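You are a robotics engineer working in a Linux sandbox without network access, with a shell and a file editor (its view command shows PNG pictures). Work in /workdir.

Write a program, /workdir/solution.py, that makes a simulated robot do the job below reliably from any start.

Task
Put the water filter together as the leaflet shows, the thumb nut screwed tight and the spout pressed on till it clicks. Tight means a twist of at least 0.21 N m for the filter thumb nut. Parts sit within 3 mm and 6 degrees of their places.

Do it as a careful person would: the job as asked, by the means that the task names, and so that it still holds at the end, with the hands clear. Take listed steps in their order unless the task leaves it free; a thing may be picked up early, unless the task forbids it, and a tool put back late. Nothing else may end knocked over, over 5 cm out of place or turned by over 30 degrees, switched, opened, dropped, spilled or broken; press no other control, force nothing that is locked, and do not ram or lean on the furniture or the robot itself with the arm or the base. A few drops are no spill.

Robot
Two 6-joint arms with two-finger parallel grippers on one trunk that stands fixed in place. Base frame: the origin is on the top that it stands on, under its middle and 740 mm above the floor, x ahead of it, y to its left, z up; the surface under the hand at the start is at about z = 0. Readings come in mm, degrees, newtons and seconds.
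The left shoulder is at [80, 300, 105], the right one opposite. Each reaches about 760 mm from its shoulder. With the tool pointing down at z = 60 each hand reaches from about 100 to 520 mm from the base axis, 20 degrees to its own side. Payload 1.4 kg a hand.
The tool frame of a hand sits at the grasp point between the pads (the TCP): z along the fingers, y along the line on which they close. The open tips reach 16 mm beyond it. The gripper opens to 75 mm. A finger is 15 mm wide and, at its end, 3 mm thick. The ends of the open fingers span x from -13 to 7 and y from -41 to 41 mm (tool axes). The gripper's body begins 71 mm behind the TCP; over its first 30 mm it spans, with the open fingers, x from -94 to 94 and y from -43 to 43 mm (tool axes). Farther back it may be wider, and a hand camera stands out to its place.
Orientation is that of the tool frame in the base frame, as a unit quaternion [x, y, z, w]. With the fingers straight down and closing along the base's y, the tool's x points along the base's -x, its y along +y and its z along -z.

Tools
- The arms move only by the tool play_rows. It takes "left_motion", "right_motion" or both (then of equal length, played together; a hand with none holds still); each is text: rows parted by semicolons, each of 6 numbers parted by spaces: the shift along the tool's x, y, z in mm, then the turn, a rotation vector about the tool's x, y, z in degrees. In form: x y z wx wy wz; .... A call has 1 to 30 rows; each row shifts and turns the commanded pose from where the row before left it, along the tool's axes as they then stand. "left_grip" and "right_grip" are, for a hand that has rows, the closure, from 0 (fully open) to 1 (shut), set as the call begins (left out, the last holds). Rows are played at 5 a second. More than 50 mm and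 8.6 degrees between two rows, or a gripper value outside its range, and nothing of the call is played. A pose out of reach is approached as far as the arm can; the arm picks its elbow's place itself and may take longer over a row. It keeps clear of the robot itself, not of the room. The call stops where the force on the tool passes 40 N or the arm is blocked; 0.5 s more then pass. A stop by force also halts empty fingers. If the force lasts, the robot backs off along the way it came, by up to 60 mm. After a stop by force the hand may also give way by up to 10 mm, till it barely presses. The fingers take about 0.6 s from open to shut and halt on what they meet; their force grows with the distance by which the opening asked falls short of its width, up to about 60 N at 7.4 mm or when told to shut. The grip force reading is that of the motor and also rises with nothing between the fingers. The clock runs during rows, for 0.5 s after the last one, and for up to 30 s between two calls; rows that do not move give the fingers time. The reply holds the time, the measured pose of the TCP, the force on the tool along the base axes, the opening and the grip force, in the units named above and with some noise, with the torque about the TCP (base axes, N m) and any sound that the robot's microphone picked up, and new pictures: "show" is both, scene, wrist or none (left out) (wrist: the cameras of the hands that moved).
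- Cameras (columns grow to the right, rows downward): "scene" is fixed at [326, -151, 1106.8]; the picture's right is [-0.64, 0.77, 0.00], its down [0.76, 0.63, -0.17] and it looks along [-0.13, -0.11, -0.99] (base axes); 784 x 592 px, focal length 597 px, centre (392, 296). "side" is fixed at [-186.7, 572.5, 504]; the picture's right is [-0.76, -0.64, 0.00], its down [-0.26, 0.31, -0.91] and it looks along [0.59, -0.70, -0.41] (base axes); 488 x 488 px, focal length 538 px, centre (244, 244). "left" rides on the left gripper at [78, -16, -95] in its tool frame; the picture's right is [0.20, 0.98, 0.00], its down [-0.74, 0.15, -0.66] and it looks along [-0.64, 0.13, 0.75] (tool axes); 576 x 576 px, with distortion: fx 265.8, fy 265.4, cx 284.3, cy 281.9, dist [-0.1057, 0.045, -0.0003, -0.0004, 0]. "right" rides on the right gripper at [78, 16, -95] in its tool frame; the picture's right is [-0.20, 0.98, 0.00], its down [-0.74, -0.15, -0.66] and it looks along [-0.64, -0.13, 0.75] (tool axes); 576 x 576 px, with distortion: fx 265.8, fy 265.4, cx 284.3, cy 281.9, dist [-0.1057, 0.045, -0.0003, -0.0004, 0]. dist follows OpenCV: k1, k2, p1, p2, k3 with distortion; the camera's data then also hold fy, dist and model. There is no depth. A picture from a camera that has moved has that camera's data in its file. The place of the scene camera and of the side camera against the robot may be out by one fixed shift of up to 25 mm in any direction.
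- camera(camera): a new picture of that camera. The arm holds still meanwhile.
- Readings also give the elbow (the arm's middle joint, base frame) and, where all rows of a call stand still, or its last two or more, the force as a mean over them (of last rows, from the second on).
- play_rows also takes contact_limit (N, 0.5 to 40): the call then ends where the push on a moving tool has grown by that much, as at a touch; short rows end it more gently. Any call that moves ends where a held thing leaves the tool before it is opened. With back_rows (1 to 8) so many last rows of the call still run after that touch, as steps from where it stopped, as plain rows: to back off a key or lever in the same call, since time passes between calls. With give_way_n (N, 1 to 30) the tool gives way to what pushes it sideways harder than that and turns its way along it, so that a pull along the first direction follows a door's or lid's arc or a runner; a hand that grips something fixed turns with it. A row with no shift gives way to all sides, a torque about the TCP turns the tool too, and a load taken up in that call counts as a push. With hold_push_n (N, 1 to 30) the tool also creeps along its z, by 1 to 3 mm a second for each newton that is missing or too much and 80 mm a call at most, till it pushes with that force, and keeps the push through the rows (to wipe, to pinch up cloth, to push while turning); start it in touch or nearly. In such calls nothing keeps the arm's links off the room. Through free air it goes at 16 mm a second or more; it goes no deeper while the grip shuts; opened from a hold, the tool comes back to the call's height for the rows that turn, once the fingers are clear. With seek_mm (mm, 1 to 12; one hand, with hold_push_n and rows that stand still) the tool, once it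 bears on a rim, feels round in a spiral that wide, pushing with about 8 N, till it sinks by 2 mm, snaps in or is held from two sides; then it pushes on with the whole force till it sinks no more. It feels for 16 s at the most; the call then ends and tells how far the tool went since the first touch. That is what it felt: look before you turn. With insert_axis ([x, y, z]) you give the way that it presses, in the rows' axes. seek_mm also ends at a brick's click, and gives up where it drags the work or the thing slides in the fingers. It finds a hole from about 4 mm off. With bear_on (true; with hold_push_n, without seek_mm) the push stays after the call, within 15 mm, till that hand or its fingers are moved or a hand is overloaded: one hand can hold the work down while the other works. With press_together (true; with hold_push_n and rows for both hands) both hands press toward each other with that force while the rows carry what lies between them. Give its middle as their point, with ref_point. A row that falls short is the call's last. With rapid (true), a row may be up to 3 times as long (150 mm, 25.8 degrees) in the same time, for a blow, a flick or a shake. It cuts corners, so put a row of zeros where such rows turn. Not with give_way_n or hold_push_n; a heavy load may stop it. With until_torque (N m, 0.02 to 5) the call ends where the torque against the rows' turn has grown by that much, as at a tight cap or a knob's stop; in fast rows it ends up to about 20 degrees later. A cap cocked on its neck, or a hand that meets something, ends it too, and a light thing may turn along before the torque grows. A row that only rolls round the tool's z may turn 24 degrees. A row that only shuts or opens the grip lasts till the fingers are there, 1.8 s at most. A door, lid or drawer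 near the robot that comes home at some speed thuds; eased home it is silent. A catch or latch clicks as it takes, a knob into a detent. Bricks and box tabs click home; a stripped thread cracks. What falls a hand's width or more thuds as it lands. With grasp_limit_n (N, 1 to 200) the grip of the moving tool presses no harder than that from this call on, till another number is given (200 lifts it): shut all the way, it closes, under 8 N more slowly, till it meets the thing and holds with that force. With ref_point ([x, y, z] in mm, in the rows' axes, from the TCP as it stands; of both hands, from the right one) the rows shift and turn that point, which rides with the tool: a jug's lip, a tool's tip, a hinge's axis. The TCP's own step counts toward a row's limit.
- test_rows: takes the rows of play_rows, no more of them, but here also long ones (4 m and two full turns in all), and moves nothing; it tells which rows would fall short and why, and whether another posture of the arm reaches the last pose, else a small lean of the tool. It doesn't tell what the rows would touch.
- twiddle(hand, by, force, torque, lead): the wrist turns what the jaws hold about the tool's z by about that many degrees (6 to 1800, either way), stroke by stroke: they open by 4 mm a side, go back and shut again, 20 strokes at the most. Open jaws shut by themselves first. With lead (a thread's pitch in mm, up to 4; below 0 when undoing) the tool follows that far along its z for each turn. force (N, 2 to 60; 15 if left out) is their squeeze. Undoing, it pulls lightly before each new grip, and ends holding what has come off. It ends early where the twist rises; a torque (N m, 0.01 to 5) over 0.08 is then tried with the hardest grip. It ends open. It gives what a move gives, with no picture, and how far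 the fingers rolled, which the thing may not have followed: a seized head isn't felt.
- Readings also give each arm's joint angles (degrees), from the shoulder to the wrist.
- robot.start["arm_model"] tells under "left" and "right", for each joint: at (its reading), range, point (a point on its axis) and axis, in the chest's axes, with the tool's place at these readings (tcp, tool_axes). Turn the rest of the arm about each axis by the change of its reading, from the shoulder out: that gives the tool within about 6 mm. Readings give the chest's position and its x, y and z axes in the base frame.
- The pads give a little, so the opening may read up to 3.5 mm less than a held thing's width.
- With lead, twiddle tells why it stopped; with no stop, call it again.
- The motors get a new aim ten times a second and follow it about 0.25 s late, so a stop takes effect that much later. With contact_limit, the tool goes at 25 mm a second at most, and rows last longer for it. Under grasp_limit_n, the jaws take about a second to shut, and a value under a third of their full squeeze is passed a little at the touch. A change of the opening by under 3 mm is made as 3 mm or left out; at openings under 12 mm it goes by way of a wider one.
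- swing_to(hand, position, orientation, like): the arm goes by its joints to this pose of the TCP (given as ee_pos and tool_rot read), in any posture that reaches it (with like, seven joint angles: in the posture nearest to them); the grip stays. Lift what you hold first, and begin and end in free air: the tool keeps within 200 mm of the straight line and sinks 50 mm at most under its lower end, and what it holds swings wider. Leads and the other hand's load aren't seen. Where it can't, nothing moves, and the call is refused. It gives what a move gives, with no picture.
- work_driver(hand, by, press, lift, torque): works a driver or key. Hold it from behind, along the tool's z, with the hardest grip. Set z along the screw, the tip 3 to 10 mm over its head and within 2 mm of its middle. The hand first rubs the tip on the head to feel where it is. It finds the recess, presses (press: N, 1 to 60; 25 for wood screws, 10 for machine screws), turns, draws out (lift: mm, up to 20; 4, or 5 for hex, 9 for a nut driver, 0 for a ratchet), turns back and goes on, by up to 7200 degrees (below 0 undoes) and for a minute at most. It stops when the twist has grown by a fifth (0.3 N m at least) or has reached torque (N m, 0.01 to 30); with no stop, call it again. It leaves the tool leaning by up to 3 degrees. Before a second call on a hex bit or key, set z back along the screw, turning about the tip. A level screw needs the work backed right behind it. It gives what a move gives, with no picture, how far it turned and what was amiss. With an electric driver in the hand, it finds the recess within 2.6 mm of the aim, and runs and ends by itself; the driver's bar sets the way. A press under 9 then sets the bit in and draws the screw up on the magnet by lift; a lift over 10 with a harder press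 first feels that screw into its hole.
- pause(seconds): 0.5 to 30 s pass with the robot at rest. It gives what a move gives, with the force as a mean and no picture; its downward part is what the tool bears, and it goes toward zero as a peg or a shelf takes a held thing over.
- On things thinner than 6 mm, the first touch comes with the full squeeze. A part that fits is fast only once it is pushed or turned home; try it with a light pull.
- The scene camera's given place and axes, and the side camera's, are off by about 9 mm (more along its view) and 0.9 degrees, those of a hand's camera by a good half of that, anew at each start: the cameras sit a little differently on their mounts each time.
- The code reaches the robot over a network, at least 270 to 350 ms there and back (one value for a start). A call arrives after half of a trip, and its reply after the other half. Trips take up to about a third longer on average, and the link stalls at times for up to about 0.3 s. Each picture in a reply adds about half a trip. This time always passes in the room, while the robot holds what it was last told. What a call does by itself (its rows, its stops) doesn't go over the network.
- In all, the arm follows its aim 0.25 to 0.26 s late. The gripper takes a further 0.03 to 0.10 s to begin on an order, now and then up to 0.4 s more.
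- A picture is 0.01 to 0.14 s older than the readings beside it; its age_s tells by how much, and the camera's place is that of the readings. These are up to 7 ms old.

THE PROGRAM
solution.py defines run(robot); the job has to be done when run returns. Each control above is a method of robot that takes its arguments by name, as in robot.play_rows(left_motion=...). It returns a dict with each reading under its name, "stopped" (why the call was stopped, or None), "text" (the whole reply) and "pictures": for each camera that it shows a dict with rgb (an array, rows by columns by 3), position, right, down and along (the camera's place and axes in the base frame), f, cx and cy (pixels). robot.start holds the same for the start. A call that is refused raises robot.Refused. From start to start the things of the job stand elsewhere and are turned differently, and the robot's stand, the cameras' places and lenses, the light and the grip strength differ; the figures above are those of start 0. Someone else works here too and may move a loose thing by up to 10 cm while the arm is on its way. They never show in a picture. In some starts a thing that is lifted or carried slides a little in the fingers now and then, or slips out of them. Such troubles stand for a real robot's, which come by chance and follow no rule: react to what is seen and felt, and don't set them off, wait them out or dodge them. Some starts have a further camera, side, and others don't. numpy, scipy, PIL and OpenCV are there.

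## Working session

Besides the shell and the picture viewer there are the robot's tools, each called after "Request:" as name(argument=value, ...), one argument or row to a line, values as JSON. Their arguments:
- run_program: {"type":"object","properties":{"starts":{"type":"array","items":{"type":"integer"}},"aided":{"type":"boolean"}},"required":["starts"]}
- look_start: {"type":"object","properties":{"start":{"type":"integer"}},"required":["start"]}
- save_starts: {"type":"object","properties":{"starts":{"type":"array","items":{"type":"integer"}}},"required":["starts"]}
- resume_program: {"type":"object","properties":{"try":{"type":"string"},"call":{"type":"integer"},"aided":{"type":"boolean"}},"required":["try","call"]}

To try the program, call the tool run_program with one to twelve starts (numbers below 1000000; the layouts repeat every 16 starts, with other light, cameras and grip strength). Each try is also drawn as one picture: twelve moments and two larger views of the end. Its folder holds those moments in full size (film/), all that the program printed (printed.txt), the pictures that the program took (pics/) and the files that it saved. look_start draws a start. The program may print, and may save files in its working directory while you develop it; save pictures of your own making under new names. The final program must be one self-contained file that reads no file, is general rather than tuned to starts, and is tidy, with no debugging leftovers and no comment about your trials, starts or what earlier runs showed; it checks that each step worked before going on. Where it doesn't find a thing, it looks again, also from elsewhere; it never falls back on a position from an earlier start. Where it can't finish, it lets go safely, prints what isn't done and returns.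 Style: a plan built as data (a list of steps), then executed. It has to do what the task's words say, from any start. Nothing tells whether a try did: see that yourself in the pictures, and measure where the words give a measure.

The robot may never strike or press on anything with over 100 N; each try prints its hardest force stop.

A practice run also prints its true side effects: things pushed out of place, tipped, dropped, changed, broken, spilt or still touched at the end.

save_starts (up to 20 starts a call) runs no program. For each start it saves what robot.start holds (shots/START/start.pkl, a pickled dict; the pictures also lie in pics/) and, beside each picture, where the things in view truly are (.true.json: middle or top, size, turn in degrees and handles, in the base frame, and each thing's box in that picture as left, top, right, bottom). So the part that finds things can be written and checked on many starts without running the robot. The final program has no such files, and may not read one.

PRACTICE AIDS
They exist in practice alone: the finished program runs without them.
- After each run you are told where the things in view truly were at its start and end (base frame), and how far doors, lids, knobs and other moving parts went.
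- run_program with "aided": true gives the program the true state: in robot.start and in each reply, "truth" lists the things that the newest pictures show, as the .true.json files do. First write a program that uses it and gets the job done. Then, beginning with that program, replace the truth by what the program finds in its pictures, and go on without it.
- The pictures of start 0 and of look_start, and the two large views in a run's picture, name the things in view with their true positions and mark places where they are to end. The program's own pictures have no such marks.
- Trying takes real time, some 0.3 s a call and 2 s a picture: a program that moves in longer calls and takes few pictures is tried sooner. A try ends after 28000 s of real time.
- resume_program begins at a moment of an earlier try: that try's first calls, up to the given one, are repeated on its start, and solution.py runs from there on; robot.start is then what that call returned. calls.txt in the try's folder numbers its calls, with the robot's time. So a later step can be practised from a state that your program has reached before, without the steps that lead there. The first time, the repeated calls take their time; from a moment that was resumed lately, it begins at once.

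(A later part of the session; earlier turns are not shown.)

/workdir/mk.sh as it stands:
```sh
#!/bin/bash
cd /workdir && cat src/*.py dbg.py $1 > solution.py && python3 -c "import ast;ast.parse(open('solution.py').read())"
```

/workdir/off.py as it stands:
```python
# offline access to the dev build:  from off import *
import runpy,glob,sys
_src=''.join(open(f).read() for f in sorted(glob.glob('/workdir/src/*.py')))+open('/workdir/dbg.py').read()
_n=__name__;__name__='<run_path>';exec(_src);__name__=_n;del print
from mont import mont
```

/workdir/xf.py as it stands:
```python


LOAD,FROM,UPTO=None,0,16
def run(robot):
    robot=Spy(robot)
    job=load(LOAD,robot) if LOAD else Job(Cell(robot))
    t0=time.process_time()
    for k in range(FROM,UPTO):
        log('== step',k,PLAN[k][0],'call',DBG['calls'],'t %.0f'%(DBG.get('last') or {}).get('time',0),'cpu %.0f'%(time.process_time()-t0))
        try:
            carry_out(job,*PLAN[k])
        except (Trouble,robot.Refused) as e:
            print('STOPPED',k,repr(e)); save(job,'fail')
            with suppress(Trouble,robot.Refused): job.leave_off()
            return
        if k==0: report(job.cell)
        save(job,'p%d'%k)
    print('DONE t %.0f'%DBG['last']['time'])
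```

```bash
cd /workdir && cat src/a_geom.py src/b_belief.py src/c_view.py
```

```text
from contextlib import suppress
from copy import copy
from itertools import product

import cv2
import numpy as np
from scipy.linalg import block_diag
from scipy.spatial.transform import Rotation

# ---------------------------------------------------------------- geometry

EX, EY, EZ = np.eye(3)
TOOL_DOWN = np.diag([-1.0, 1.0, -1.0])


def turn(axis, degrees):
    return cv2.Rodrigues(np.asarray(axis, float) * np.radians(degrees))[0]


def rotvec(matrix):
    return Rotation.from_matrix(matrix).as_rotvec(degrees=True)


def unit(vector):
    return np.asarray(vector, float) / np.linalg.norm(vector)


def wrap(degrees):
    return (degrees + 180.0) % 360.0 - 180.0


def bearing(vector):
    return np.degrees(np.arctan2(vector[1], vector[0]))


def heading(degrees):
    return np.array([np.cos(np.radians(degrees)), np.sin(np.radians(degrees)), 0.0])


def righted(axes):
    """The same axes, turned the shortest way till their z points up."""
    across = np.cross(axes[:, 2], EZ)
    return turn(unit(across + 1e-9), np.degrees(np.arctan2(np.linalg.norm(across), axes[2, 2]))) @ axes


def at_height(point, z):
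    return np.array([point[0], point[1], z], float)


def attitude(yaw, pitch):
    """Tool axes with level jaws and the fingers leaning from straight down toward `yaw`."""
    return turn(EZ, yaw) @ turn(EY, -pitch) @ TOOL_DOWN


class Pose:
    """A rigid placement: axes (columns) and origin."""

    def __init__(self, axes=None, origin=(0.0, 0.0, 0.0)):
        self.axes = np.eye(3) if axes is None else np.asarray(axes, float)
        self.origin = np.asarray(origin, float)

    def __mul__(self, other):
        return Pose(self.axes @ other.axes, self.axes @ other.origin + self.origin)

    def __call__(self, points):
        return np.asarray(points, float) @ self.axes.T + self.origin

    def inverse(self):
        return Pose(self.axes.T, -self.axes.T @ self.origin)

    def nudged(self, step):
        """Shifted by step[:3] (mm) and turned about the origin by step[3:] (degrees), outer axes."""
        return Pose(turn(step[3:], 1.0) @ self.axes, self.origin + step[:3])

    def minus(self, other):
        return np.r_[self.origin - other.origin, rotvec(self.axes @ other.axes.T)]


class Kinematics:
    """Joints: waist, shoulder, elbow, wrist pitch, wrist swing, roll; measured from the arm's foot."""

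    UPPER, FORE, FORE_RISE, WRIST = 264.0, 252.25, 13.76, 73.8
    TCP = np.array([44.0, 0.0, 166.5])
    LOW = np.array([-140.0, -88.0, 2.0, -88.0, -88.0, -118.0])
    HIGH = np.array([140.0, 118.0, 160.0, 88.0, 88.0, 118.0])

    @classmethod
    def chain(cls, q):
        """Elbow and wrist positions, and the pose of the tool."""
        waist = turn(EZ, q[0])
        a, b = np.radians([q[1], q[1] + q[2] - cls.FORE_RISE])
        elbow = np.array([20.0 + cls.UPPER * np.sin(a), 0.0, cls.UPPER * np.cos(a)])
        wrist = elbow + cls.FORE * np.array([np.sin(b), 0.0, np.cos(b)])
        pitched = turn(EY, q[1] + q[2] + q[3] - 180.0)
        axes = waist @ pitched @ turn(EX, q[4]) @ turn(EZ, q[5]) @ TOOL_DOWN
        return waist @ elbow, waist @ wrist, Pose(axes, waist @ (wrist - cls.WRIST * pitched[:, 2]) + axes @ cls.TCP)

    @classmethod
    def forward(cls, q):
        return cls.chain(q)[2]

    @classmethod
    def inverse(cls, pose):
        """Joint angles for a pose; beyond the length of the arm the elbow comes out straight."""
        centre = pose(-cls.TCP)
        waist = bearing(centre)
        m = turn(EZ, -waist) @ pose.axes @ TOOL_DOWN
        pitch, swing, roll = np.arctan2(m[0, 2], m[2, 2]), -np.arcsin(m[1, 2]), np.arctan2(m[1, 0], m[1, 1])
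        out = np.hypot(centre[0], centre[1]) - 20.0 + cls.WRIST * np.sin(pitch)
        up = centre[2] + cls.WRIST * np.cos(pitch)
        bend = np.arccos(np.clip((out ** 2 + up ** 2 - cls.UPPER ** 2 - cls.FORE ** 2) / (2 * cls.UPPER * cls.FORE), -1, 1))
        shoulder = np.arctan2(out, up) - np.arctan2(cls.FORE * np.sin(bend), cls.UPPER + cls.FORE * np.cos(bend))
        elbow = bend + np.radians(cls.FORE_RISE)
        return np.r_[waist, np.degrees([shoulder, elbow, pitch + np.pi - shoulder - elbow, swing, roll])]

    @classmethod
    def margin(cls, q):
        """Degrees left to the nearest joint stop or to a stretched elbow."""
        return min(np.min(q - cls.LOW), np.min(cls.HIGH - q), q[2] - 30.0)

    @classmethod
    def linkage(cls, q):
        """A point on each joint's axis, the axes, and the pose of the tool."""
        elbow, wrist, tool = cls.chain(q)
        centre = tool(-cls.TCP)
        level = heading(q[0] + 90.0)
        points = np.array([[0.0, 0.0, 0.0], 20.0 * heading(q[0]), elbow, wrist, centre, centre])
        return points, np.array([EZ, level, level, level, np.cross(level, unit(wrist - centre)), -tool.axes[:, 2]]), tool

    @classmethod
    def twists(cls, q):
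        """The shift (at the foot) and turn that a degree of each joint gives the hand."""
        points, axes, _ = cls.linkage(q)
        return np.vstack([np.radians(np.cross(points, axes)).T, axes.T])

    @classmethod
    def loads(cls, q):
        """The levers (dm) by which like weights at the elbow, wrist and hand turn each joint."""
        points, axes, tool = cls.linkage(q)
        weights = [(points[2], 2), (points[3], 3), (tool([-40.0, 0.0, -110.0]), 6)]
        return sum((axes[:, 1] * (at[0] - points[:, 0]) - axes[:, 0] * (at[1] - points[:, 1])) * (np.arange(6) < borne)
                   for at, borne in weights) / 100.0


# ---------------------------------------------------------------- what is known, and how well

class Belief:
    """The joint covariance of everything that the pictures refine: arms, cameras and things."""

    def __init__(self):
        self.members = []
        self.cover = np.zeros((0, 0))

    def join(self, member, spread):
        member.slots = len(self.cover) + np.arange(len(spread))
        self.members.append(member)
        self.cover = block_diag(self.cover, np.diag(np.square(spread)))

    def shift(self, step):
        for member in self.members:
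            member.shift(step[member.slots])

    def loosen(self, slots, spread, keep=1.0):
        factor = np.ones(len(self.cover))
        factor[slots] = keep
        self.cover *= np.outer(factor, factor)
        self.cover[slots, slots] += np.square(spread)


def levered(jacobian, lever):
    """The Jacobian of a point that rides on a frame, `lever` away from its origin."""
    return np.vstack([jacobian[:3] + np.radians(np.cross(jacobian[3:].T, lever).T), jacobian[3:]])


class Frame:
    """An uncertain placement, in the room or riding on a parent."""

    def __init__(self, belief, local, spread, parent=None):
        self.belief, self.local, self.parent = belief, local, parent
        belief.join(self, spread)

    @property
    def pose(self):
        return self.parent.pose * self.local if self.parent else self.local

    def shift(self, step):
        self.local = self.local.nudged(step)

    def put(self, pose, spread, parent=None):
        self.local, self.parent = parent.pose.inverse() * pose if parent else pose, parent
        self.belief.loosen(self.slots, spread, keep=0.0)

    def loosen(self, spread, pivot=None):
        """Allow for a further shift, and a turn about a pivot (in the parent's axes)."""
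        root = levered(np.diag(spread), np.zeros(3) if pivot is None else self.local.origin - pivot)
        self.belief.cover[np.ix_(self.slots, self.slots)] += root @ root.T

    def jacobian(self):
        """Shift and turn of the frame, in the room's axes, for each entry of the belief."""
        result, axes = np.zeros((6, len(self.belief.cover))), np.eye(3)
        if self.parent:
            axes = self.parent.pose.axes
            result = levered(self.parent.jacobian(), axes @ self.local.origin)
        result[:, self.slots] = block_diag(axes, axes)
        return result


# ---------------------------------------------------------------- pictures

TONES = np.array([[0.3, 0.5, 0.2], [0.8, -0.8, 0.0], [0.35, 0.35, -0.7]], np.float32)


def told_pose(picture):
    u, _, v = np.linalg.svd(np.array([picture["right"], picture["down"], picture["along"]], float).T)
    return Pose(u @ v, picture["position"])


def sample(image, pixels):
    """Values of an image at an array of (column, row) pairs with two leading axes."""
    return cv2.remap(image, pixels.astype(np.float32), None, cv2.INTER_LINEAR, borderMode=cv2.BORDER_REPLICATE)


def ramp(value, low, high):
    return np.clip((value - low) / (high - low), 0.0, 1.0)


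class View:
    """A picture with its lens, prepared for measuring edges and colours."""

    def __init__(self, picture, camera):
        self.rgb, self.camera, self.eye = np.asarray(picture["rgb"]), camera, camera.pose
        self.focal = np.array([picture["f"], picture.get("fy", picture["f"])], float)
        self.centre = np.array([picture["cx"], picture["cy"]], float) - 0.5
        self.radial = np.array(picture.get("dist", [0.0, 0.0])[:2], float)
        self.smooth = cv2.GaussianBlur(self.rgb.astype(np.float32), (0, 0), 0.7)
        self.tones = cv2.transform(np.sqrt(self.smooth + 8.0) * 16.0, TONES)
        self.open = np.pad(np.ones(np.array(self.rgb.shape[:2]) - 8, np.float32), 4)
        self.maps, self.in_front = {}, None

    def project(self, points):
        """Pixels of points given in the camera's axes."""
        flat = points[..., :2] / np.maximum(points[..., 2:], 1.0)
        r2 = np.minimum(flat[..., :1] ** 2 + flat[..., 1:] ** 2, 4.0)
        return flat * (1 + self.radial[0] * r2 + self.radial[1] * r2 ** 2) * self.focal + self.centre

    def shows(self, points):
        """Which points of the room lie in the picture, at a size that is worth searching."""
        seen = self.eye.inverse()(points)
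        pixels = self.project(seen)
        return ((seen[:, 2] > 40.0) & (np.linalg.norm(seen, axis=1) < 2.3 * self.focal[0])
                & np.all((pixels > 0.0) & (pixels < self.open.shape[::-1]), 1))

    def trace(self, points, halves):
        """Pixels, half lengths (as vectors) and normals of edge pieces given in the camera's axes."""
        pixels = self.project(points)
        along = (self.project(points + 0.1 * halves) - pixels) * 10.0
        return pixels, along, along[..., ::-1] * [1.0, -1.0] / (np.linalg.norm(along, axis=-1, keepdims=True) + 1e-9)

    def block(self, points):
        """Leave out of all measuring what lies behind the hull of these points (camera's axes)."""
        hull = cv2.convexHull(np.clip(self.project(points), -3000, 3000).astype(np.int32))
        cv2.fillConvexPoly(self.open, hull, 0.0)
        cv2.polylines(self.open, [hull], True, 0.0, 6)

    def nearest_edges(self, pixels, along, normals, spread, gains):
        """For each piece, the offset of the likeliest edge along its normal and a weight for it."""
        reach = np.ceil(2.5 * spread + 2.0)
        offsets = np.arange(-reach, reach + 0.01, 0.5)
        line = pixels[:, None] + offsets[:, None] * normals[:, None]
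        profile = sum(sample(self.smooth, line + k * along[:, None]) for k in np.linspace(-0.8, 0.8, 5)) / 5.0 + 8.0
        profile = (5.3 * profile ** 1.5 / profile.mean(1, keepdims=True)) @ TONES.T * gains
        strength = np.linalg.norm(profile[:, 2:] - profile[:, :-2], axis=-1)
        before, here, after = strength[:, :-2], strength[:, 1:-1], strength[:, 2:]
        peak = (here > before) & (here >= after)
        place = offsets[2:-2] + 0.25 * (before - after) / np.minimum(before - 2 * here + after, -1e-6) * peak
        odds = peak * here ** 2 / (here ** 2 + 16.0) * (1 + here / 30.0) * np.exp(-0.5 * (place / spread) ** 2)
        pick = np.arange(len(pixels)), np.argmax(odds, 1)
        return place[pick], odds[pick] / (odds.sum(1) + 0.15)

    def edge_support(self, pixels, normals, blur, gains):
        """Up to 1 for each piece: how clearly an edge with that normal runs through it."""
        if gains not in self.maps:
            smooth = cv2.GaussianBlur(self.tones, (0, 0), 0.5) * np.float32(gains)
            dx, dy = (cv2.Sobel(smooth, cv2.CV_32F, *d, scale=0.125) for d in ((1, 0), (0, 1)))
            xx, yy, xy = np.sum(dx * dx, -1), np.sum(dy * dy, -1), np.sum(dx * dy, -1)
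            self.maps[gains] = np.dstack([xx - yy, 2 * xy]) * (self.open / (xx + yy + 12.0))[..., None]
        if (gains, blur) not in self.maps:
            self.maps[gains, blur] = cv2.GaussianBlur(self.maps[gains], (0, 0), blur) * np.hypot(1.0, blur / 2.0)
        field = sample(self.maps[gains, blur], pixels)
        nx, ny = normals[..., 0], normals[..., 1]
        return np.clip(field[..., 0] * (nx * nx - ny * ny) + field[..., 1] * 2 * nx * ny, -0.1, 1.0)

    def colours(self):
        """For each colour name, a map of how well the pixels answer to it."""
        if "colours" not in self.maps:
            pixels = self.smooth[::6, ::6].reshape(-1, 3)
            light = pixels.mean(1)
            plain = (np.ptp(pixels, axis=1) < 0.25 * light) & (light > np.median(light))
            grey = np.median(pixels[plain], axis=0) if plain.any() else np.full(3, 170.0)
            hue, rich, value = cv2.split(cv2.cvtColor((self.smooth + 5.0) / grey.astype(np.float32), cv2.COLOR_RGB2HSV))
            dull = ramp(rich, 0.6, 0.4)
            self.maps["colours"] = {
                "red": ramp(np.abs(wrap(hue)), 22, 12) * ramp(rich, 0.25, 0.45),
                "orange": ramp(np.abs(hue - 30), 20, 13) * ramp(rich, 0.3, 0.5),
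                "blue": ramp(np.abs(hue - 218), 30, 18) * ramp(rich, 0.3, 0.5),
                "white": ramp(value, 0.8, 1.1) * ramp(rich, 0.3, 0.2),
                "black": ramp(value, 0.55, 0.3) * dull,
                "slate": ramp(value, 0.9, 0.7) * ramp(value, 0.1, 0.2) * dull * ramp(np.abs(hue - 205), 70, 45)}
        return self.maps["colours"]
```

```bash
cd /workdir && cat src/d_shapes.py src/e_sight.py
```

```text
# ---------------------------------------------------------------- shapes

class Shape:
    """Edges of a thing as short pieces, and the upright tubes that it fills.

    A piece with a radius is the outline of a round bar. An edge shows where one of its two
    faces is turned to the camera; a soft edge only where the other one is turned away.
    `gains` weigh the steps in brightness, red to green and yellow to blue at its edges,
    and `fuzz` is the error of their place in pixels.
    """

    def __init__(self, height, radius, turns=None, gains=(1.0, 1.0, 1.0), fuzz=0.5):
        self.height, self.radius, self.gains, self.fuzz = height, radius, gains, fuzz
        self.turns, self.turned = turns, turns is not None
        self.pieces = np.zeros((0, 14))
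        self.tubes = []
        self.hull = []
        self.coats = []

    def curve(self, points, radius=0.0, faces=None):
        points = np.asarray(points, float)
        half = np.diff(points, axis=0) / 2.0
        outward = np.cross(half, EZ) / np.linalg.norm(half, axis=1, keepdims=True)
        normals = {"up": EZ + 0 * half, "down": -EZ + 0 * half, "out": outward, "in": -outward, "any": 0 * half}
        first, second, *soft = (faces or "any any").split()
        for signed in (radius, -radius) if radius else (0.0,):
            rows = np.c_[points[:-1] + half, half, np.full(len(half), signed), normals[first], normals[second], np.full(len(half), len(soft))]
            self.pieces = np.vstack([self.pieces, rows])
        return self

    def circle(self, radius, z, faces=None, x=0.0, bar=0.0, density=1.3):
        count = int(np.clip(radius * density, 10, 40))
        return self.curve([heading(a) * radius / np.cos(np.pi / count) + [x, 0.0, z]
                           for a in np.linspace(0.0, 360.0, count + 1)], bar, faces)

    def bar(self, radius, low, high, x=0.0, step=6.0):
        count = max(int((high - low) / step + 0.5), 1)
        return self.curve([[x, 0.0, z] for z in np.linspace(low, high, count + 1)], radius)

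    def solid(self, radius, low, high, x=0.0, bore=0.0):
        self.tubes.append((x, bore, radius, low, high))
        return self

    def post(self, radius, low, high, x=0.0, bore=0.0, foot="out down", chamfer=0.0):
        self.bar(radius, low, high, x).circle(radius - chamfer, high, "up out", x)
        if foot:
            self.circle(radius - chamfer, low, foot, x)
        if bore:
            self.circle(bore, high, "up up", x)
        return self.solid(radius, low, high, x, bore)

    def oblong(self, length, width, corner, z, faces, x=0.0, step=8.0):
        """A rectangle with round corners."""
        points = []
        for k, (sx, sy) in enumerate([(1, 1), (-1, 1), (-1, -1), (1, -1)]):
            centre = np.array([x + sx * (length / 2 - corner), sy * (width / 2 - corner), z])
            points += [centre + corner * heading(90 * k + a) for a in np.linspace(0, 90, 6)]
            side = (width if k % 2 else length) - 2 * corner
            shares = np.linspace(0, side, int(side / step) + 1)[1:-1]
            points += list(points[-1] + np.outer(shares, heading(90 * k + 180)))
        return self.curve(points + points[:1], 0.0, faces)

    def paint(self, colour, radii, z, x=0.0, count=8):
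        """Points on circles at which the thing has this colour."""
        self.coats.append((colour, np.array([heading(a + 20.0 * r) * r + [x, 0.0, z] for r in radii
                                             for a in np.arange(count) * 360.0 / count])))
        return self

    def bulk(self, radius, low, high, x=0.0):
        """Room that the hand has to keep out of, though it hides nothing."""
        self.hull.append((x, 0.0, radius, low, high))
        return self

    def facing(self, eye):
        """Edge points and whether they show, for an eye given in the shape's own axes."""
        middle, half, radius = self.pieces[:, :3], self.pieces[:, 3:6], self.pieces[:, 6:7]
        sight = eye - middle
        sight = sight / np.linalg.norm(sight, axis=-1, keepdims=True)
        across = np.cross(half, sight)
        breadth = np.linalg.norm(across, axis=-1, keepdims=True)
        away, toward = np.sort([np.sum(sight * self.pieces[:, k:k + 3], -1) for k in (7, 10)], axis=0)
        turned = (toward > 0.08) & ((away < 0.05) | (self.pieces[:, 13] == 0.0))
        plain = ~self.pieces[:, 7:].any(1)
        slanted = breadth[..., 0] > 0.25 * np.linalg.norm(half, axis=1)
        return middle + radius * across / (breadth + 1e-9), (plain | turned) & slanted

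    def hides(self, eye, points, slack):
        """Which of the points, given in the shape's own axes, lie behind its tubes."""
        hidden = np.zeros(len(points), bool)
        ray = eye - points
        ray[:, 2] += 1e-9
        for x, inner, outer, low, high in self.tubes:
            ends = np.sort((np.array([[low - slack], [high + slack]]) - points[:, 2]) / ray[:, 2], axis=0)
            ends = np.clip(ends, 0.0, 1.0)
            flat = points[:, :2] - [x, 0.0]
            nearest = np.clip(-np.sum(flat * ray[:, :2], 1) / np.sum(ray[:, :2] ** 2, 1), *ends)
            reach = [np.linalg.norm(flat + t[:, None] * ray[:, :2], axis=1) for t in (*ends, nearest)]
            hidden |= (ends[1] > ends[0]) & (reach[2] < outer + slack) & (np.maximum(*reach[:2]) > inner - slack)
        return hidden


def cartridge(colour, radius, bore):
    return Shape(30.0, 22.0).post(radius, 0.2, 29.8, bore=bore).paint(colour, (11, 17), 30.0)


def disc_shape():
    shape = Shape(7.0, 22.0, gains=(0.3, 1.0, 2.0)).bar(22.1, 1.0, 6.0).solid(22.0, 0.6, 6.85, bore=6.5)
    return shape.circle(22.0, 6.85, "up out soft", density=2.0).circle(21.85, 0.6, "out down", density=2.0).paint("blue", (8, 20), 7.0)


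def sleeve_shape():
    shape = Shape(116.0, 28.0, gains=(2.5, 2.5, 2.5), fuzz=1.3).bar(28.0, 0.0, 115.0)
    return shape.circle(27.8, 115.3).circle(27.9, 0.0, "out out").bulk(28.0, 0.0, 116.0)


def base_shape():
    shape = Shape(164.0, 70.0, (360.0, 15.0)).oblong(149.2, 99.4, 26.0, 20.1, "up out", 19.5).oblong(148.0, 98.8, 26.0, 0.2, "out out", 19.5)
    shape.post(35.0, 22.0, 31.9, bore=30.4, foot="out out").post(3.1, 27.0, 38.7, NIPPLE, foot=None).circle(9.9, 25.5, "up up", NIPPLE)
    shape.bar(5.9, 28.0, 131.0).circle(5.8, 131.0, "up out soft").solid(5.9, 28.0, 131.0)
    shape.bar(3.9, 137.0, 162.0).circle(3.9, 134.6, "out out").circle(3.0, 164.0, "up out").solid(3.9, 131.0, 163.5)
    return shape.paint("white", (41,), 22.0).paint("white", (17,), 22.0, NIPPLE).bulk(55.0, 0.0, 22.0).bulk(55.0, 0.0, 22.0, 42.0)


def spout_shape():
    shape = Shape(120.0, 14.0, (360.0, 30.0)).bar(8.8, 0.0, 24.0).solid(8.8, 0.0, 24.0)
    shape.circle(8.7, 0.2, "out down", density=3.2).circle(8.8, 24.2, "up out", density=2.3)
    shape.bar(3.7, 30.0, 96.0, step=11.0).solid(3.7, 24.0, 102.0)
    shape.bar(3.7, 88.0, 96.0, 40.4).circle(3.7, 87.5, "out down", 40.4).solid(3.7, 87.5, 102.0, 40.4)
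    arch = np.array([[20.2 - 20.2 * np.cos(a), 0.0, 96.0 + 20.2 * np.sin(a)] for a in np.linspace(0, np.pi, 11)])
    for x, _, z in arch[2:-2]:
        shape.solid(3.2, z - 2.5, z + 2.5, x)
    return shape.curve(arch, 3.7).bulk(4.0, 108.0, 119.0, 11.0).bulk(4.0, 108.0, 119.0, 29.0)


def finger_shape(gap, side):
    """The outlines of both fingers as the hand's own camera sees them."""
    lines = [(-1, (-4.3, 0.4, 17.9), (-55.6, -2.6, -39.0), 20), (-1, (4.9, -7.3, -9.3), (4.8, -3.1, 13.9), 6),
             (-1, (5.1, -25.1, -53.2), (5.2, -8.7, -14.4), 16), (-1, (4.8, -25.4, -60.4), (4.9, -25.3, -54.4), 4),
             (1, (-49.7, 2.1, -33.4), (-7.6, -0.5, 13.1), 18), (1, (-4.5, 0.0, 15.5), (3.4, 0.1, 15.8), 3),
             (1, (5.2, 2.9, 13.5), (5.3, 6.9, -9.8), 8), (1, (5.6, 8.3, -14.7), (5.6, 22.1, -47.4), 14),
             (1, (4.6, 23.6, -50.1), (4.3, 23.9, -62.7), 6)]
    shape = Shape(0.0, 0.0)
    for finger, start, end, count in lines:
        shape.curve((np.linspace(start, end, count + 1) + [0.0, finger * gap / 2, 0.0]) * [1, side, 1])
    return shape


def hand_blocks(gap):
    """The hand as a few convex blocks, in the tool's axes."""
    tip = np.array([[-5, 0, 17], [5, 0, 17], [5, 3.5, 17], [-5, 3.5, 17], [6, 9, -12], [-60, 0, -42], [6, 0, -72]])
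    root = np.array([[6, 9, -12], [6, 26, -53], [6, 27, -72], [-60, 0, -42], [-60, 25, -72], [-75, 0, -72], [6, 0, -72]])
    body = np.array([[x, y, z] for x in (-94, 0) for y in (-60, -30, 0, 30, 60) for z in (-62, -110)], float)
    return [(block + [0, gap / 2, 0]) * [1, finger, 1] for block in (tip, root) for finger in (-1, 1)] + [body]


def hand_balls(gap, side):
    """The hand as balls (x, y, z, radius) in the tool's axes."""
    finger = np.array([[2, 1.5, 14, 2], [-3, 1.5, 14, 2], [2, 2.5, 5, 3], [-10, 2.5, 6, 3], [1, 3.5, -8, 4], [-21, 3.5, -8, 4],
                       [-1, 7, -24, 7], [-18, 7, -24, 7], [-33, 7, -24, 7], [-4, 11, -42, 10], [-26, 11, -42, 10],
                       [-48, 11, -42, 10], [-6, 14, -58, 12], [-34, 14, -58, 12], [-62, 14, -58, 12]], float)
    body = [[x, y, -75.0, 13.0] for x in np.linspace(-82, -6, 6) for y in np.linspace(-33, 33, 5)]
    rest = [[-44, 0, -125, 45], [-44, 0, -170, 45], [25, 5 * -side, -125, 14], [55, 10 * -side, -115, 14], [84, 16 * -side, -103, 19]]
    return np.vstack([(finger + [0, gap / 2, 0, 0]) * [1, f, 1, 1] for f in (-1, 1)] + [body, rest])


OPEN = 75.0
TIPS = np.array([-2.0, 0.0, 11.0])
NIPPLE = 72.0
TRAY_FLOOR, RIBS = 6.0, 13.0
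SHAPES = {
    "tray": Shape(18.0, 110.0, (180.0, 7.5)).oblong(225.4, 265.9, 13.0, 17.6, "in in", step=14.0)
    .oblong(223.2, 265.5, 13.0, 0.7, "out out", step=14.0).paint("slate", (35, 70, 100), TRAY_FLOOR, count=12),
    "ribs": Shape(RIBS, 0.0).curve([[9.0, -28.0, RIBS], [9.0, 28.0, RIBS]]).curve([[-9.0, -28.0, RIBS], [-9.0, 28.0, RIBS]]),
    "base": base_shape(),
    "ring": Shape(4.0, 28.0).circle(25.7, 2.2, bar=2.3).paint("red", (26,), 3.0, count=16).bulk(28.0, 0.0, 4.0),
    "disc": disc_shape(),
    "carbon cartridge": cartridge("black", 22.1, 7.1),
    "resin cartridge": cartridge("orange", 22.2, 7.0),
    "mineral cartridge": cartridge("white", 22.3, 6.4),
    "sleeve": sleeve_shape(),
    "lid": Shape(16.0, 29.5).post(29.7, 6.4, 15.1, bore=4.35, chamfer=0.3).paint("white", (12, 25), 16.0),
    "nut": Shape(20.0, 16.0).post(15.9, 3.0, 17.9, chamfer=0.35).paint("black", (7, 12), 18.0),
    "spout": spout_shape(),
}


# ---------------------------------------------------------------- fitting shapes to pictures

def lying(shift, yaw=0.0, tilt=0.03):
    """The uncertainty of a thing that rests on a level surface."""
    return np.array([shift, shift, 0.1, tilt, tilt, yaw])


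class Thing(Frame):
    def __init__(self, belief, kind, pose, spread, parent=None, shape=None):
        super().__init__(belief, pose, spread, parent)
        self.kind, self.shape = kind, shape or SHAPES[kind]
        self.match = self.shown = 0.0
        self.found = self.confirmed = self.doubted = False
        self.clues, self.stray = [], 150.0

    def doubt(self, stray=150.0):
        """Note that it is not where it was, but probably within that distance."""
        if not self.doubted:
            self.clues, self.stray = [], stray
        self.doubted = True

    def standing(self):
        """Whether it rests on the table or on other things, and is not in a hand."""
        return self.parent is None or isinstance(self.parent, Thing)


class Outline:
    """The edge pieces of one thing that show in a view, and how they move with the belief."""

    def __init__(self, view, thing, others):
        eye, pose = view.camera.pose, thing.pose
        points, facing = thing.shape.facing(pose.inverse()(eye.origin))
        points = pose(points)
        seen = eye.inverse()(points)
        free = facing & (seen[:, 2] > 15.0) & ((sample(view.open, view.project(seen)[None])[0] > 0.99) | (thing is view.in_front))
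        for other in others:
            if free.any() and other.shape.tubes:
                back = other.pose.inverse()
                slack = -0.7 if other is thing or thing.parent is other or thing.parent is other.parent is not None else 2.0
                free[free] = ~other.shape.hides(back(eye.origin), back(points[free]), slack)
        self.thing, self.count, self.share = thing, free.sum(), free.sum() / max(facing.sum(), 1)
        if self.count:
            halves = thing.shape.pieces[free, 3:6] @ pose.axes.T @ eye.axes
            self.pixels, self.along, self.normals = view.trace(seen[free], halves)
            slopes = np.stack([view.project(seen[free] + 0.01 * axis) - self.pixels for axis in eye.axes], -1) * 100.0
            lever = (points[free] - pose.origin)[:, None]
            relative = thing.jacobian() - levered(view.camera.jacobian(), pose.origin - eye.origin)
            self.motion = np.concatenate([slopes, np.radians(np.cross(lever, slopes))], -1) @ relative


def outlines(view, things, others):
    found = [Outline(view, thing, others) for thing in things]
    return [outline for outline in found if outline.count >= 10]


def coat_factor(view, shape, pixels_of):
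    """Between 0.25 and 1: how well the picture has the shape's colours at `pixels_of` its spots."""
    factor = 1.0
    for colour, spots in shape.coats:
        coat = sample(view.colours()[colour], pixels_of(spots)).mean(1)
        factor = factor * (0.25 + 0.75 * ramp(coat, 0.05, 0.65)) ** (1.0 / len(shape.coats))
    return factor


def rough_step(cover, view, lines):
    """A draw from the belief that lays some outlines onto the picture's edges, by sampling."""
    random = np.random.default_rng(len(lines))
    values, vectors = np.linalg.eigh(cover)
    root = vectors * np.sqrt(np.maximum(values, 0.0))
    picks = [random.permutation(line.count)[:max(120 // len(lines), 36)] for line in lines]
    motions = [line.motion[pick] @ root for line, pick in zip(lines, picks)]
    across = np.vstack([np.einsum("ka,kan->kn", line.normals[pick], motion) for line, pick, motion in zip(lines, picks, motions)])
    _, sizes, ways = np.linalg.svd(across / np.sqrt(len(across)), False)
    if np.linalg.norm(sizes) < 0.7:
        return np.zeros(len(root))
    sizes, ways = sizes[sizes > 0.2][:7], ways[sizes > 0.2][:7]
    best, width = np.zeros((1, len(sizes))), np.full(len(sizes), 1.4)
    for blur in [b for b in (6.0, 6.0, 4.0, 3.0, 2.0) if b < 1.5 * np.linalg.norm(sizes)] + [1.4, 1.0, 0.7]:
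        draws = np.vstack([best, best[random.integers(len(best), size=1500)] + random.normal(size=(1500, len(sizes))) * width])
        score = 0.0
        for line, pick, motion in zip(lines, picks, motions):
            shifts = (draws @ (motion @ ways.T).reshape(-1, len(sizes)).T).reshape(len(draws), -1, 2)
            support = view.edge_support(line.pixels[pick] + shifts, line.normals[pick], blur, line.thing.shape.gains).mean(1)
            if sizes[0] > 6.0:
                seen = view.camera.pose.inverse() * line.thing.pose
                support *= coat_factor(view, line.thing.shape, lambda spots: view.project(seen(spots)) + shifts.mean(1)[:, None])
            score = score + support / len(lines)
        best = draws[np.argsort(0.004 * np.sum(draws ** 2, 1) - score)[:30]]
        width = np.minimum(0.7, (0.5 if blur < 6.0 else 0.8) * blur / sizes)
    return root @ ways.T @ best[0]


def refine(belief, view, things, others, prior, total, spreads):
    """Gauss-Newton on the edges, the belief being `total` away from its prior; gives both anew."""
    cover = prior
    for spread in spreads:
        rows, offsets, weights = [], [], []
        for line in outlines(view, things, others):
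            offset, weight = view.nearest_edges(line.pixels, line.along, line.normals, spread, line.thing.shape.gains)
            line.thing.match = np.mean((np.abs(offset) < 1.2 * spread) * ramp(weight, 0.2, 0.6))
            rows.append(np.einsum("ka,kan->kn", line.normals, line.motion))
            offsets.append(offset)
            weights.append(weight / (line.thing.shape.fuzz ** 2 * (1.0 + line.count / 25.0)))
        if not rows:
            break
        rows, offsets, weights = np.vstack(rows), np.concatenate(offsets), np.concatenate(weights)
        step = np.zeros(len(total))
        for _ in range(3):
            weighted = rows.T * (weights / (1.0 + ((offsets - rows @ step) / (0.7 * spread)) ** 2))
            cover = np.linalg.solve(np.eye(len(total)) + prior @ (weighted @ rows), prior)
            step = cover @ (weighted @ (offsets + rows @ total)) - total
        belief.shift(step)
        total = total + step
    view.eye = view.camera.pose
    return (cover + cover.T) / 2.0, total


def absorb(belief, view, things, others):
    """Match the things all together and the rest one by one; update the belief with those found."""
    prior, total, found = belief.cover.copy(), np.zeros(len(belief.cover)), []
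    for thing in things:
        line = Outline(view, thing, others)
        thing.match, thing.found = 0.0, False
        near = np.linalg.norm(thing.pose(0.7 * thing.shape.height * EZ) - view.eye.origin) < 1.7 * view.focal[0]
        thing.shown = line.share * (near and line.count >= 16)
    shown = [thing for thing in things if thing.shown > 0.25]
    tries = [([thing for thing in shown if thing.standing() and not thing.doubted], 0.0, 0.55)]
    tries += [([thing], 0.0, 0.55) for thing in shown]
    tries += [([thing], 1.0, 0.65) for thing in shown if thing.shown > 0.5 and not thing.parent]
    for group, nudge, needed in tries:
        lines = outlines(view, [thing for thing in group if not thing.found], others)
        if not lines:
            continue
        group, extra = [line.thing for line in lines], np.zeros(len(total))
        extra[group[0].slots] = (nudge * lying(4.0, 5.0 * group[0].shape.turned)) ** 2
        loose = belief.cover + np.diag(extra)
        step = rough_step(loose, view, lines)
        belief.shift(step)
        cover, step = refine(belief, view, group, others, loose, step, (1.6, 1.1, 0.8))
        good = [thing for thing in group if thing.match > needed]
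        if 2 * len(good) < len(group):
            belief.shift(-step)
            continue
        if len(good) < len(group):
            cover, step = refine(belief, view, good, others, loose, step, (1.0, 0.8))
        belief.cover, prior, total, found = cover, prior + np.diag(extra), total + step, found + good
        for thing in good:
            thing.found = True
    belief.cover, _ = refine(belief, view, found, others, prior, total, (1.0, 0.8))


def unexplained(view, things):
    """The same view with the things that are known left out."""
    rest = copy(view)
    rest.open, rest.maps = view.open.copy(), {"colours": view.colours()}
    for thing in things:
        points = (view.eye.inverse() * thing.pose)(thing.shape.pieces[:, :3])
        if thing.kind == "tray":
            for point, pixel in zip(points, view.project(points)):
                if point[2] > 40.0:
                    cv2.circle(rest.open, pixel.astype(int), int(1.0 + 8.0 * view.focal[0] / np.linalg.norm(point)), 0.0, -1)
        elif thing.kind not in ("ribs", "spout") and points[:, 2].min() > 20.0:
            rest.block(points[(thing.shape.pieces[:, 2] < 40.0) | (thing.kind != "base")])
    return rest


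def likeness(views, shape, axes, origins, blur, most):
    """How well some views show the shape at each of some places that lie close together.

    The lower, middle and upper third of the outline all have to show; `blur` is in mm.
    """
    support, room, count = np.zeros((3, len(origins), 3))
    for view in views:
        eye = view.eye
        back = eye.inverse()
        points, facing = shape.facing(axes.T @ (eye.origin - origins.mean(0)))
        pick = np.flatnonzero(facing)
        pick = pick[np.argsort(shape.pieces[pick, 2], kind="stable")][np.linspace(0, len(pick) - 1, most).astype(int)]
        pixels, _, normals = view.trace(back(origins[:, None] + points[pick] @ axes.T), shape.pieces[pick, 3:6] @ axes.T @ eye.axes)
        width = 2.0 ** np.round(np.log2(np.clip(blur * view.focal[0] / np.linalg.norm(eye.origin - origins.mean(0)), 0.5, 8.0)))
        free = sample(view.open, pixels)
        coat = coat_factor(view, shape, lambda spots: view.project(back(origins[:, None] + spots @ axes.T)))
        support += ((view.edge_support(pixels, normals, width, shape.gains) * free).T * coat).T.reshape(len(origins), 3, -1).mean(2)
        room += free.reshape(len(origins), 3, -1).mean(2)
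        count += 1.0
    return np.prod(np.maximum(support / np.maximum(room, 0.7 * count ** 0.7), 0.02), 1) ** (1.0 / 3.0)


def sightings(views, shape, low, high, rest):
    """The best places (score, pose) for a shape between two corners, best first.

    `rest` turns points of the table into the places at which the thing could stand there.
    """
    turns = np.arange(0.0, *shape.turns) if shape.turned else np.zeros(1)
    step = float(np.clip(shape.radius / 6.0, 3.0, 12.0))
    tile = np.mgrid[:16, :16, :1].reshape(3, -1).T * step
    seeds = []
    for corner in np.mgrid[low[0]:high[0]:16 * step, low[1]:high[1]:16 * step].reshape(2, -1).T:
        origins = tile + at_height(corner, 0.0)
        origins = rest(origins[np.all(origins[:, :2] < high[:2], 1)])
        origins = origins[views[-1].shows(origins)]
        for yaw in turns if len(origins) else ():
            score = likeness(views, shape, turn(EZ, yaw), origins, 0.4 * step, 48)
            seeds += [(score[k], origins[k], yaw) for k in np.argsort(-score)[:3]]
    seeds.sort(key=lambda seed: -seed[0])
    tried, found = [], []
    for _, origin, yaw in seeds:
        if len(found) < 8 and all(np.linalg.norm(origin - o) > 2.5 * step or abs(wrap(yaw - y)) > 65.0 for o, y in tried):
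            tried.append((origin, yaw))
            for share, blur, wide in ((0.5, 0.2, 2), (0.2, 0.08, 10), (0.08, 0.0, 2)):
                origins = origin + (np.mgrid[-2:3, -2:3, :1].reshape(3, -1).T * share * step)
                yaws = yaw + (np.arange(-wide, wide + 1) * share * shape.turns[1] if shape.turned else turns)
                scores = np.array([likeness(views, shape, turn(EZ, y), origins, blur * step, 150) for y in yaws])
                i, k = np.unravel_index(np.argmax(scores), scores.shape)
                origin, yaw = origins[k], yaws[i]
            found.append((scores.max(), Pose(turn(EZ, yaw), origin)))
    return sorted(found, key=lambda pair: -pair[0])
```

```bash
cd /workdir && sed -i 's|^LOAD,FROM,UPTO=.*|LOAD,FROM,UPTO="026_start7/p12",13,16|' xf.py && ./mk.sh xf.py && OMP_NUM_THREADS=1 timeout 500 python3 mock.py 026_start7/p12 13 0 1 2>&1 | tail -8
```

```text
press the spout on: the spout has not clicked
1 DONE 60 1s
```

Request:
resume_program(
  try="026_start7",
  call=323,
  aided=true,
)

```text
start 7: the program ran to its end; ended at 974 s after 46 calls; force stops 0; side effects: none; picture: runs/027_start7/film.png
truly, at the start (base frame, mm): filter base middle [266.0, 103.0, 82.0], turned 78.0 degrees; seal ring middle [243.0, 445.0, 15.0], turned -96.0 degrees; strainer disc middle [260.0, -172.0, 17.0], turned -90.0 degrees; carbon cartridge middle [380.0, -240.0, 21.0], turned -90.0 degrees; strainer disc middle [260.0, -240.0, 17.0], turned -90.0 degrees; resin cartridge middle [380.0, -308.0, 21.0], turned -90.0 degrees; strainer disc middle [260.0, -308.0, 17.0], turned -90.0 degrees; mineral cartridge middle [380.0, -172.0, 21.0], turned -90.0 degrees; filter sleeve middle [402.0, 427.0, 64.0],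 turned -96.0 degrees; filter lid middle [311.0, 382.0, 14.0], turned -96.0 degrees; filter thumb nut middle [230.0, 335.0, 16.0], turned -96.0 degrees; filter spout middle [366.0, 315.0, 66.0], turned 174.0 degrees; cartridge tray middle [330.0, -240.0, 9.0], turned -90.0 degrees; housing tray middle [311.0, 382.0, 10.0], turned -96.0 degrees; small yellow t-shirt middle [326.0, -488.0, 36.0], its own corners (two of the hem, then the upper outer ends) [[301.0, -536.0, 5.0], [309.0, -468.0, 5.0], [294.0, -404.0, 5.0], [367.0, -533.0, 5.0]], the middle of its top edge [344.0, -428.0, 40.0], 19% lying open; small washing tub middle [315.0, -480.0, 45.0], turned -90.0 degrees
truly, at the end (base frame, mm): filter base middle [266.0, 103.0, 82.0], turned 77.0 degrees; seal ring middle [261.0, 83.0, 24.0], turned 163.0 degrees; strainer disc middle [261.0, 84.0, 26.0], turned -69.0 degrees; carbon cartridge middle [261.0, 84.0, 44.0], turned -41.0 degrees; strainer disc middle [261.0, 84.0, 62.0], turned -68.0 degrees; resin cartridge middle [261.0, 83.0, 81.0], turned -20.0 degrees; strainer disc middle [261.0, 84.0, 99.0], turned -8.0 degrees; mineral cartridge middle [261.0, 83.0, 118.0], turned -50.0 degrees; filter sleeve middle [261.0, 84.0, 84.0], turned -168.0 degrees; filter lid middle [261.0, 83.0, 144.0], turned -162.0 degrees; filter thumb nut middle [261.0, 84.0, 162.0], turned 126.0 degrees; filter spout middle [281.0, 171.0, 86.0], turned 77.0 degrees; housing tray middle [311.0, 382.0, 10.0], turned -96.0 degrees; small yellow t-shirt middle [326.0, -488.0, 36.0], its own corners (two of the hem, then the upper outer ends) [[301.0, -536.0, 5.0], [309.0, -468.0, 5.0], [294.0, -404.0, 5.0], [367.0, -533.0, 5.0]], the middle of its top edge [344.0, -428.0,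 40.0], 19% lying open; small washing tub middle [315.0, -480.0, 45.0], turned -90.0 degrees; cartridge tray middle [330.0, -240.0, 9.0], turned -90.0 degrees
  ! 363 play_rows ['snap']
DONE t 974
```

```bash
cd /workdir && cat runs/027_start7/log.txt | cut -c1-220
```

```text
== step 13 set the spout on its nipple call 323 t 0 cpu 0
   look 98 c325 l jump [-0.2 -0.8 -0.1 -0.2  0.1 -0. ] tr8 sp6
   look 99 c329 l jump [ 0.4  0.8  0.   0.1 -0.1  0.3] tr7 ba8 mi9 re9 li10 nu8 sl6 sp9
   choose spout left [-52.5   7.3 -53.4   6.4 -54.2   5.5 -55.1   4.4 -16.8 -16.9 -17.4 -16.9 -21.4 -16.9 -26.2 -16.9]
   look 100 c331 l jump [-0.  -0.1 -0.2  0.   0.  -0. ] tr8 sp6
   look 101 c333 l jump [-0.1  0.3 -0.1  0.   0.   0. ] tr10 sp8
   at [ 0.5 -0.2  0.7  0.5 -0.2 -0.8]
   gap 6.9
   look 102 c337 l jump [ 0.1  0.3 -0.1  0.1 -0.  -0. ] tr9 sp9
   in hand [ 1.1 -1.2  0.8  0.4 -0.4 -0.8] [-2.3  0.9]
   look 103 c339 l jump [ 0.4  0.3  0.1  0.1 -0.1  0.1] ba8 mi9 re9 li10 ca8 SL1 sp8
   to 47.0 c340 [-22.3  69.9  48.4] sd [0.4 0.5 0.6] tilt [ 1.5 -0.5] F [-1.1  1.9  0.2]
   look 104 c341 l jump [-0.1  0.2 -0.1  0.1  0.   0. ] ba9 mi8 re10 ri8 ca8 SL2 sp9
   to settled c343 [-23.8  68.3  43.5] sd [0.4 0.5 0.6] tilt [ 2.6 -0.3] F [-1.3 -0.1 -2.1]
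   to 30.0 c344 [-25.4  68.4  29.8] sd [0.7 0.5 0.6] tilt [ 0.8 -0.3] F [3.8 1.2 1.8]
   look 105 c345 l jump [ 0.3 -0.4  0.4 -0.1 -0.1 -0. ] ba8 re9 ca8 sp9
   to 30.0 c346 [-23.4  69.1  30. ] sd [0.4 0.5 0.6] tilt [ 0.2 -0.7] F [ 0.6 -0.4  0.1]
   look 106 c349 l jump [ 0.3  0.4 -0.   0.1 -0.1  0.1] ba8 mi9 re9 li10 ri9 di8 di9 di8 ca7 nu8 SL4 sp8
   seat True 0.79 [ 0.1 -0.  26.9]
saved p13 at call 349
== step 14 press the spout on call 349 t 930 cpu 3
   spout yaw 4.7 left 1.0 4.7 180.0 11.999999999999988
   look 107 c351 l jump [ 0.3  0.3  0.   0.1 -0.   0.1] ba9 mi8 re10 li10 ri8 di9 di8 di9 ca7 nu9 SL5 sp9
   look 108 c353 l jump [-0.1 -0.   0.1 -0.   0.   0. ] ba9 mi8 re9 li10 ri6 di9 ca7 nu6 SL4 sp9
   at [ 0.4 -0.3  0.6  0.7  0.7  0.9]
   gap 6.9
   look 109 c356 l jump [ 0.1 -0.1  0.1  0.   0.   0.1] ba8 re10 ri8 ca8 sp8
   look 110 c358 l jump [ 0.  -0.   0.1 -0.  -0.  -0.1] ba8 ca7 sp8
   turned [ 0.6 -0.  27.3] -0.4 [ 0.2 -0.4] [ 2.3 -3.   1.5]
   turned [ 0.6 -0.  27.3] -0.4 [ 0.2 -0.4] [ 2.3 -3.   1.5]
   press 8.0 [-0.2  0.1  4.5] [-0.  -0.1 -0.1] [ 0.3 -0.2 26.9] 
   press 13.0 [-0.7 -1.9  9.7] [-0.1 -0.1 -0. ] [ 0.5 -0.2 26.5] 
   press 18.0 [ 1.5 -0.9 13.3] [-0.1 -0.2  0. ] [ 0.6  0.  26.2] 
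   press 23.0 [-0.8  0.  16.8] [-0.1 -0.1 -0. ] [ 0.7  0.  25.8] 
  ! 363 play_rows ['snap']
   press 28.0 [-0.3 -0.5 20.3] [-0.2 -0.4 -0.1] [ 1.1  1.7 23. ] snap
   look 111 c366 l jump [-0.  0.  0.  0. -0. -0.] ba8 mi8 re8 li7 ri8 nu6 sp9
   look 112 c368 l jump [-0.5  0.2 -0.3  0.1  0.1  0. ] ba8 mi8 re9 li10 ri7 di9 di8 di9 ca9 nu8 SL4 sp8
   spout True [ 0.   0.1 25.8] -0.3254987114607269
saved p14 at call 368
== step 15 take the hands clear call 368 t 966 cpu 6
saved p15 at call 369
DONE t 974
```

View /workdir/runs/027_start7/film.png

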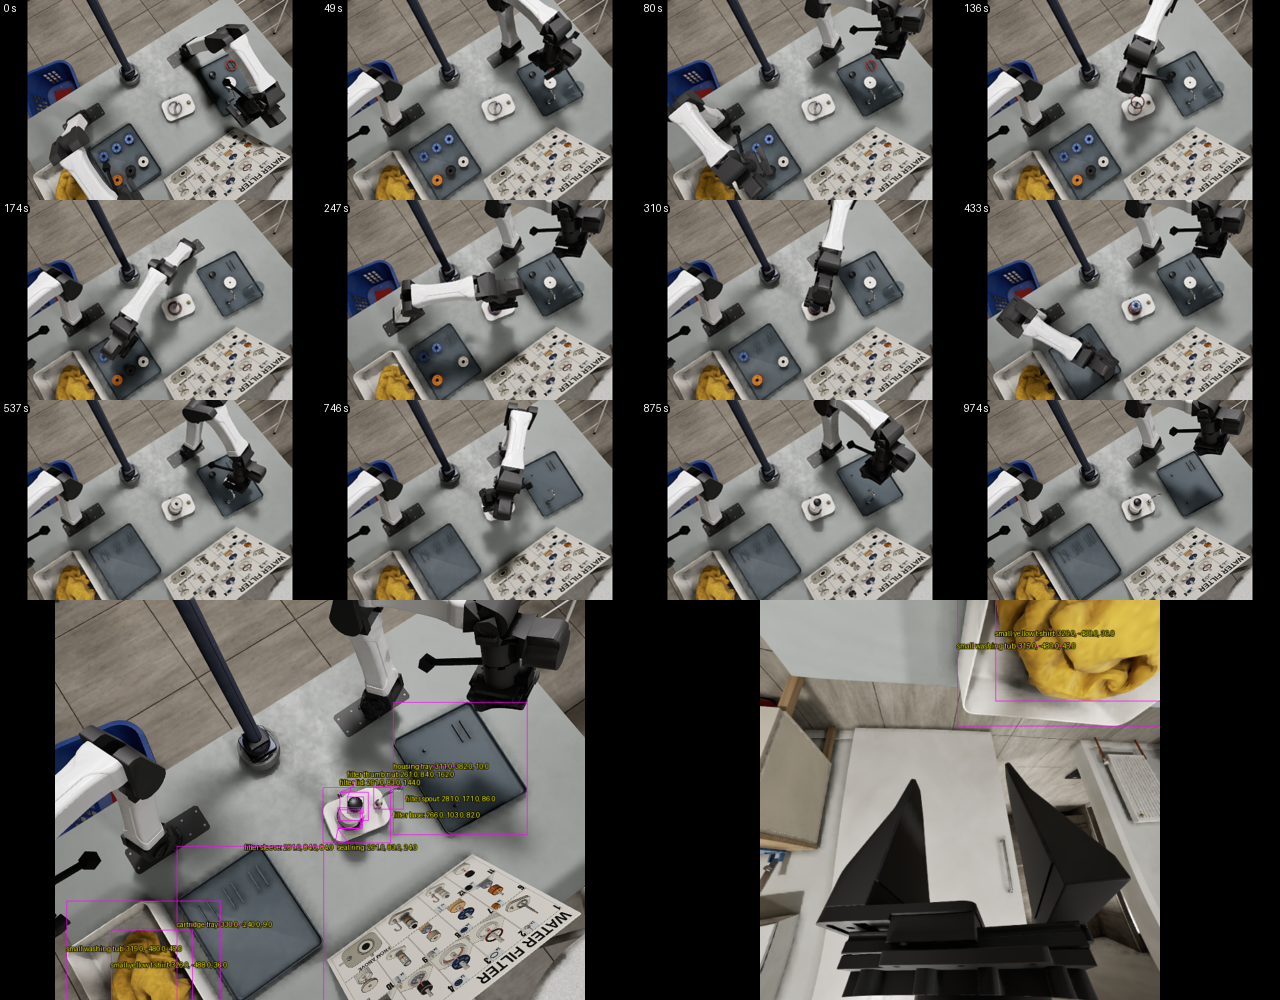

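```bash
cd /workdir && sed -i 's|^LOAD,FROM,UPTO=.*|LOAD,FROM,UPTO=None,0,16|' xf.py && ./mk.sh xf.py && du -sh runs && df -h /workdir | tail -1
```

```text
2.9G	runs
/dev/vda        252G  4.7G   77G   6% /
```

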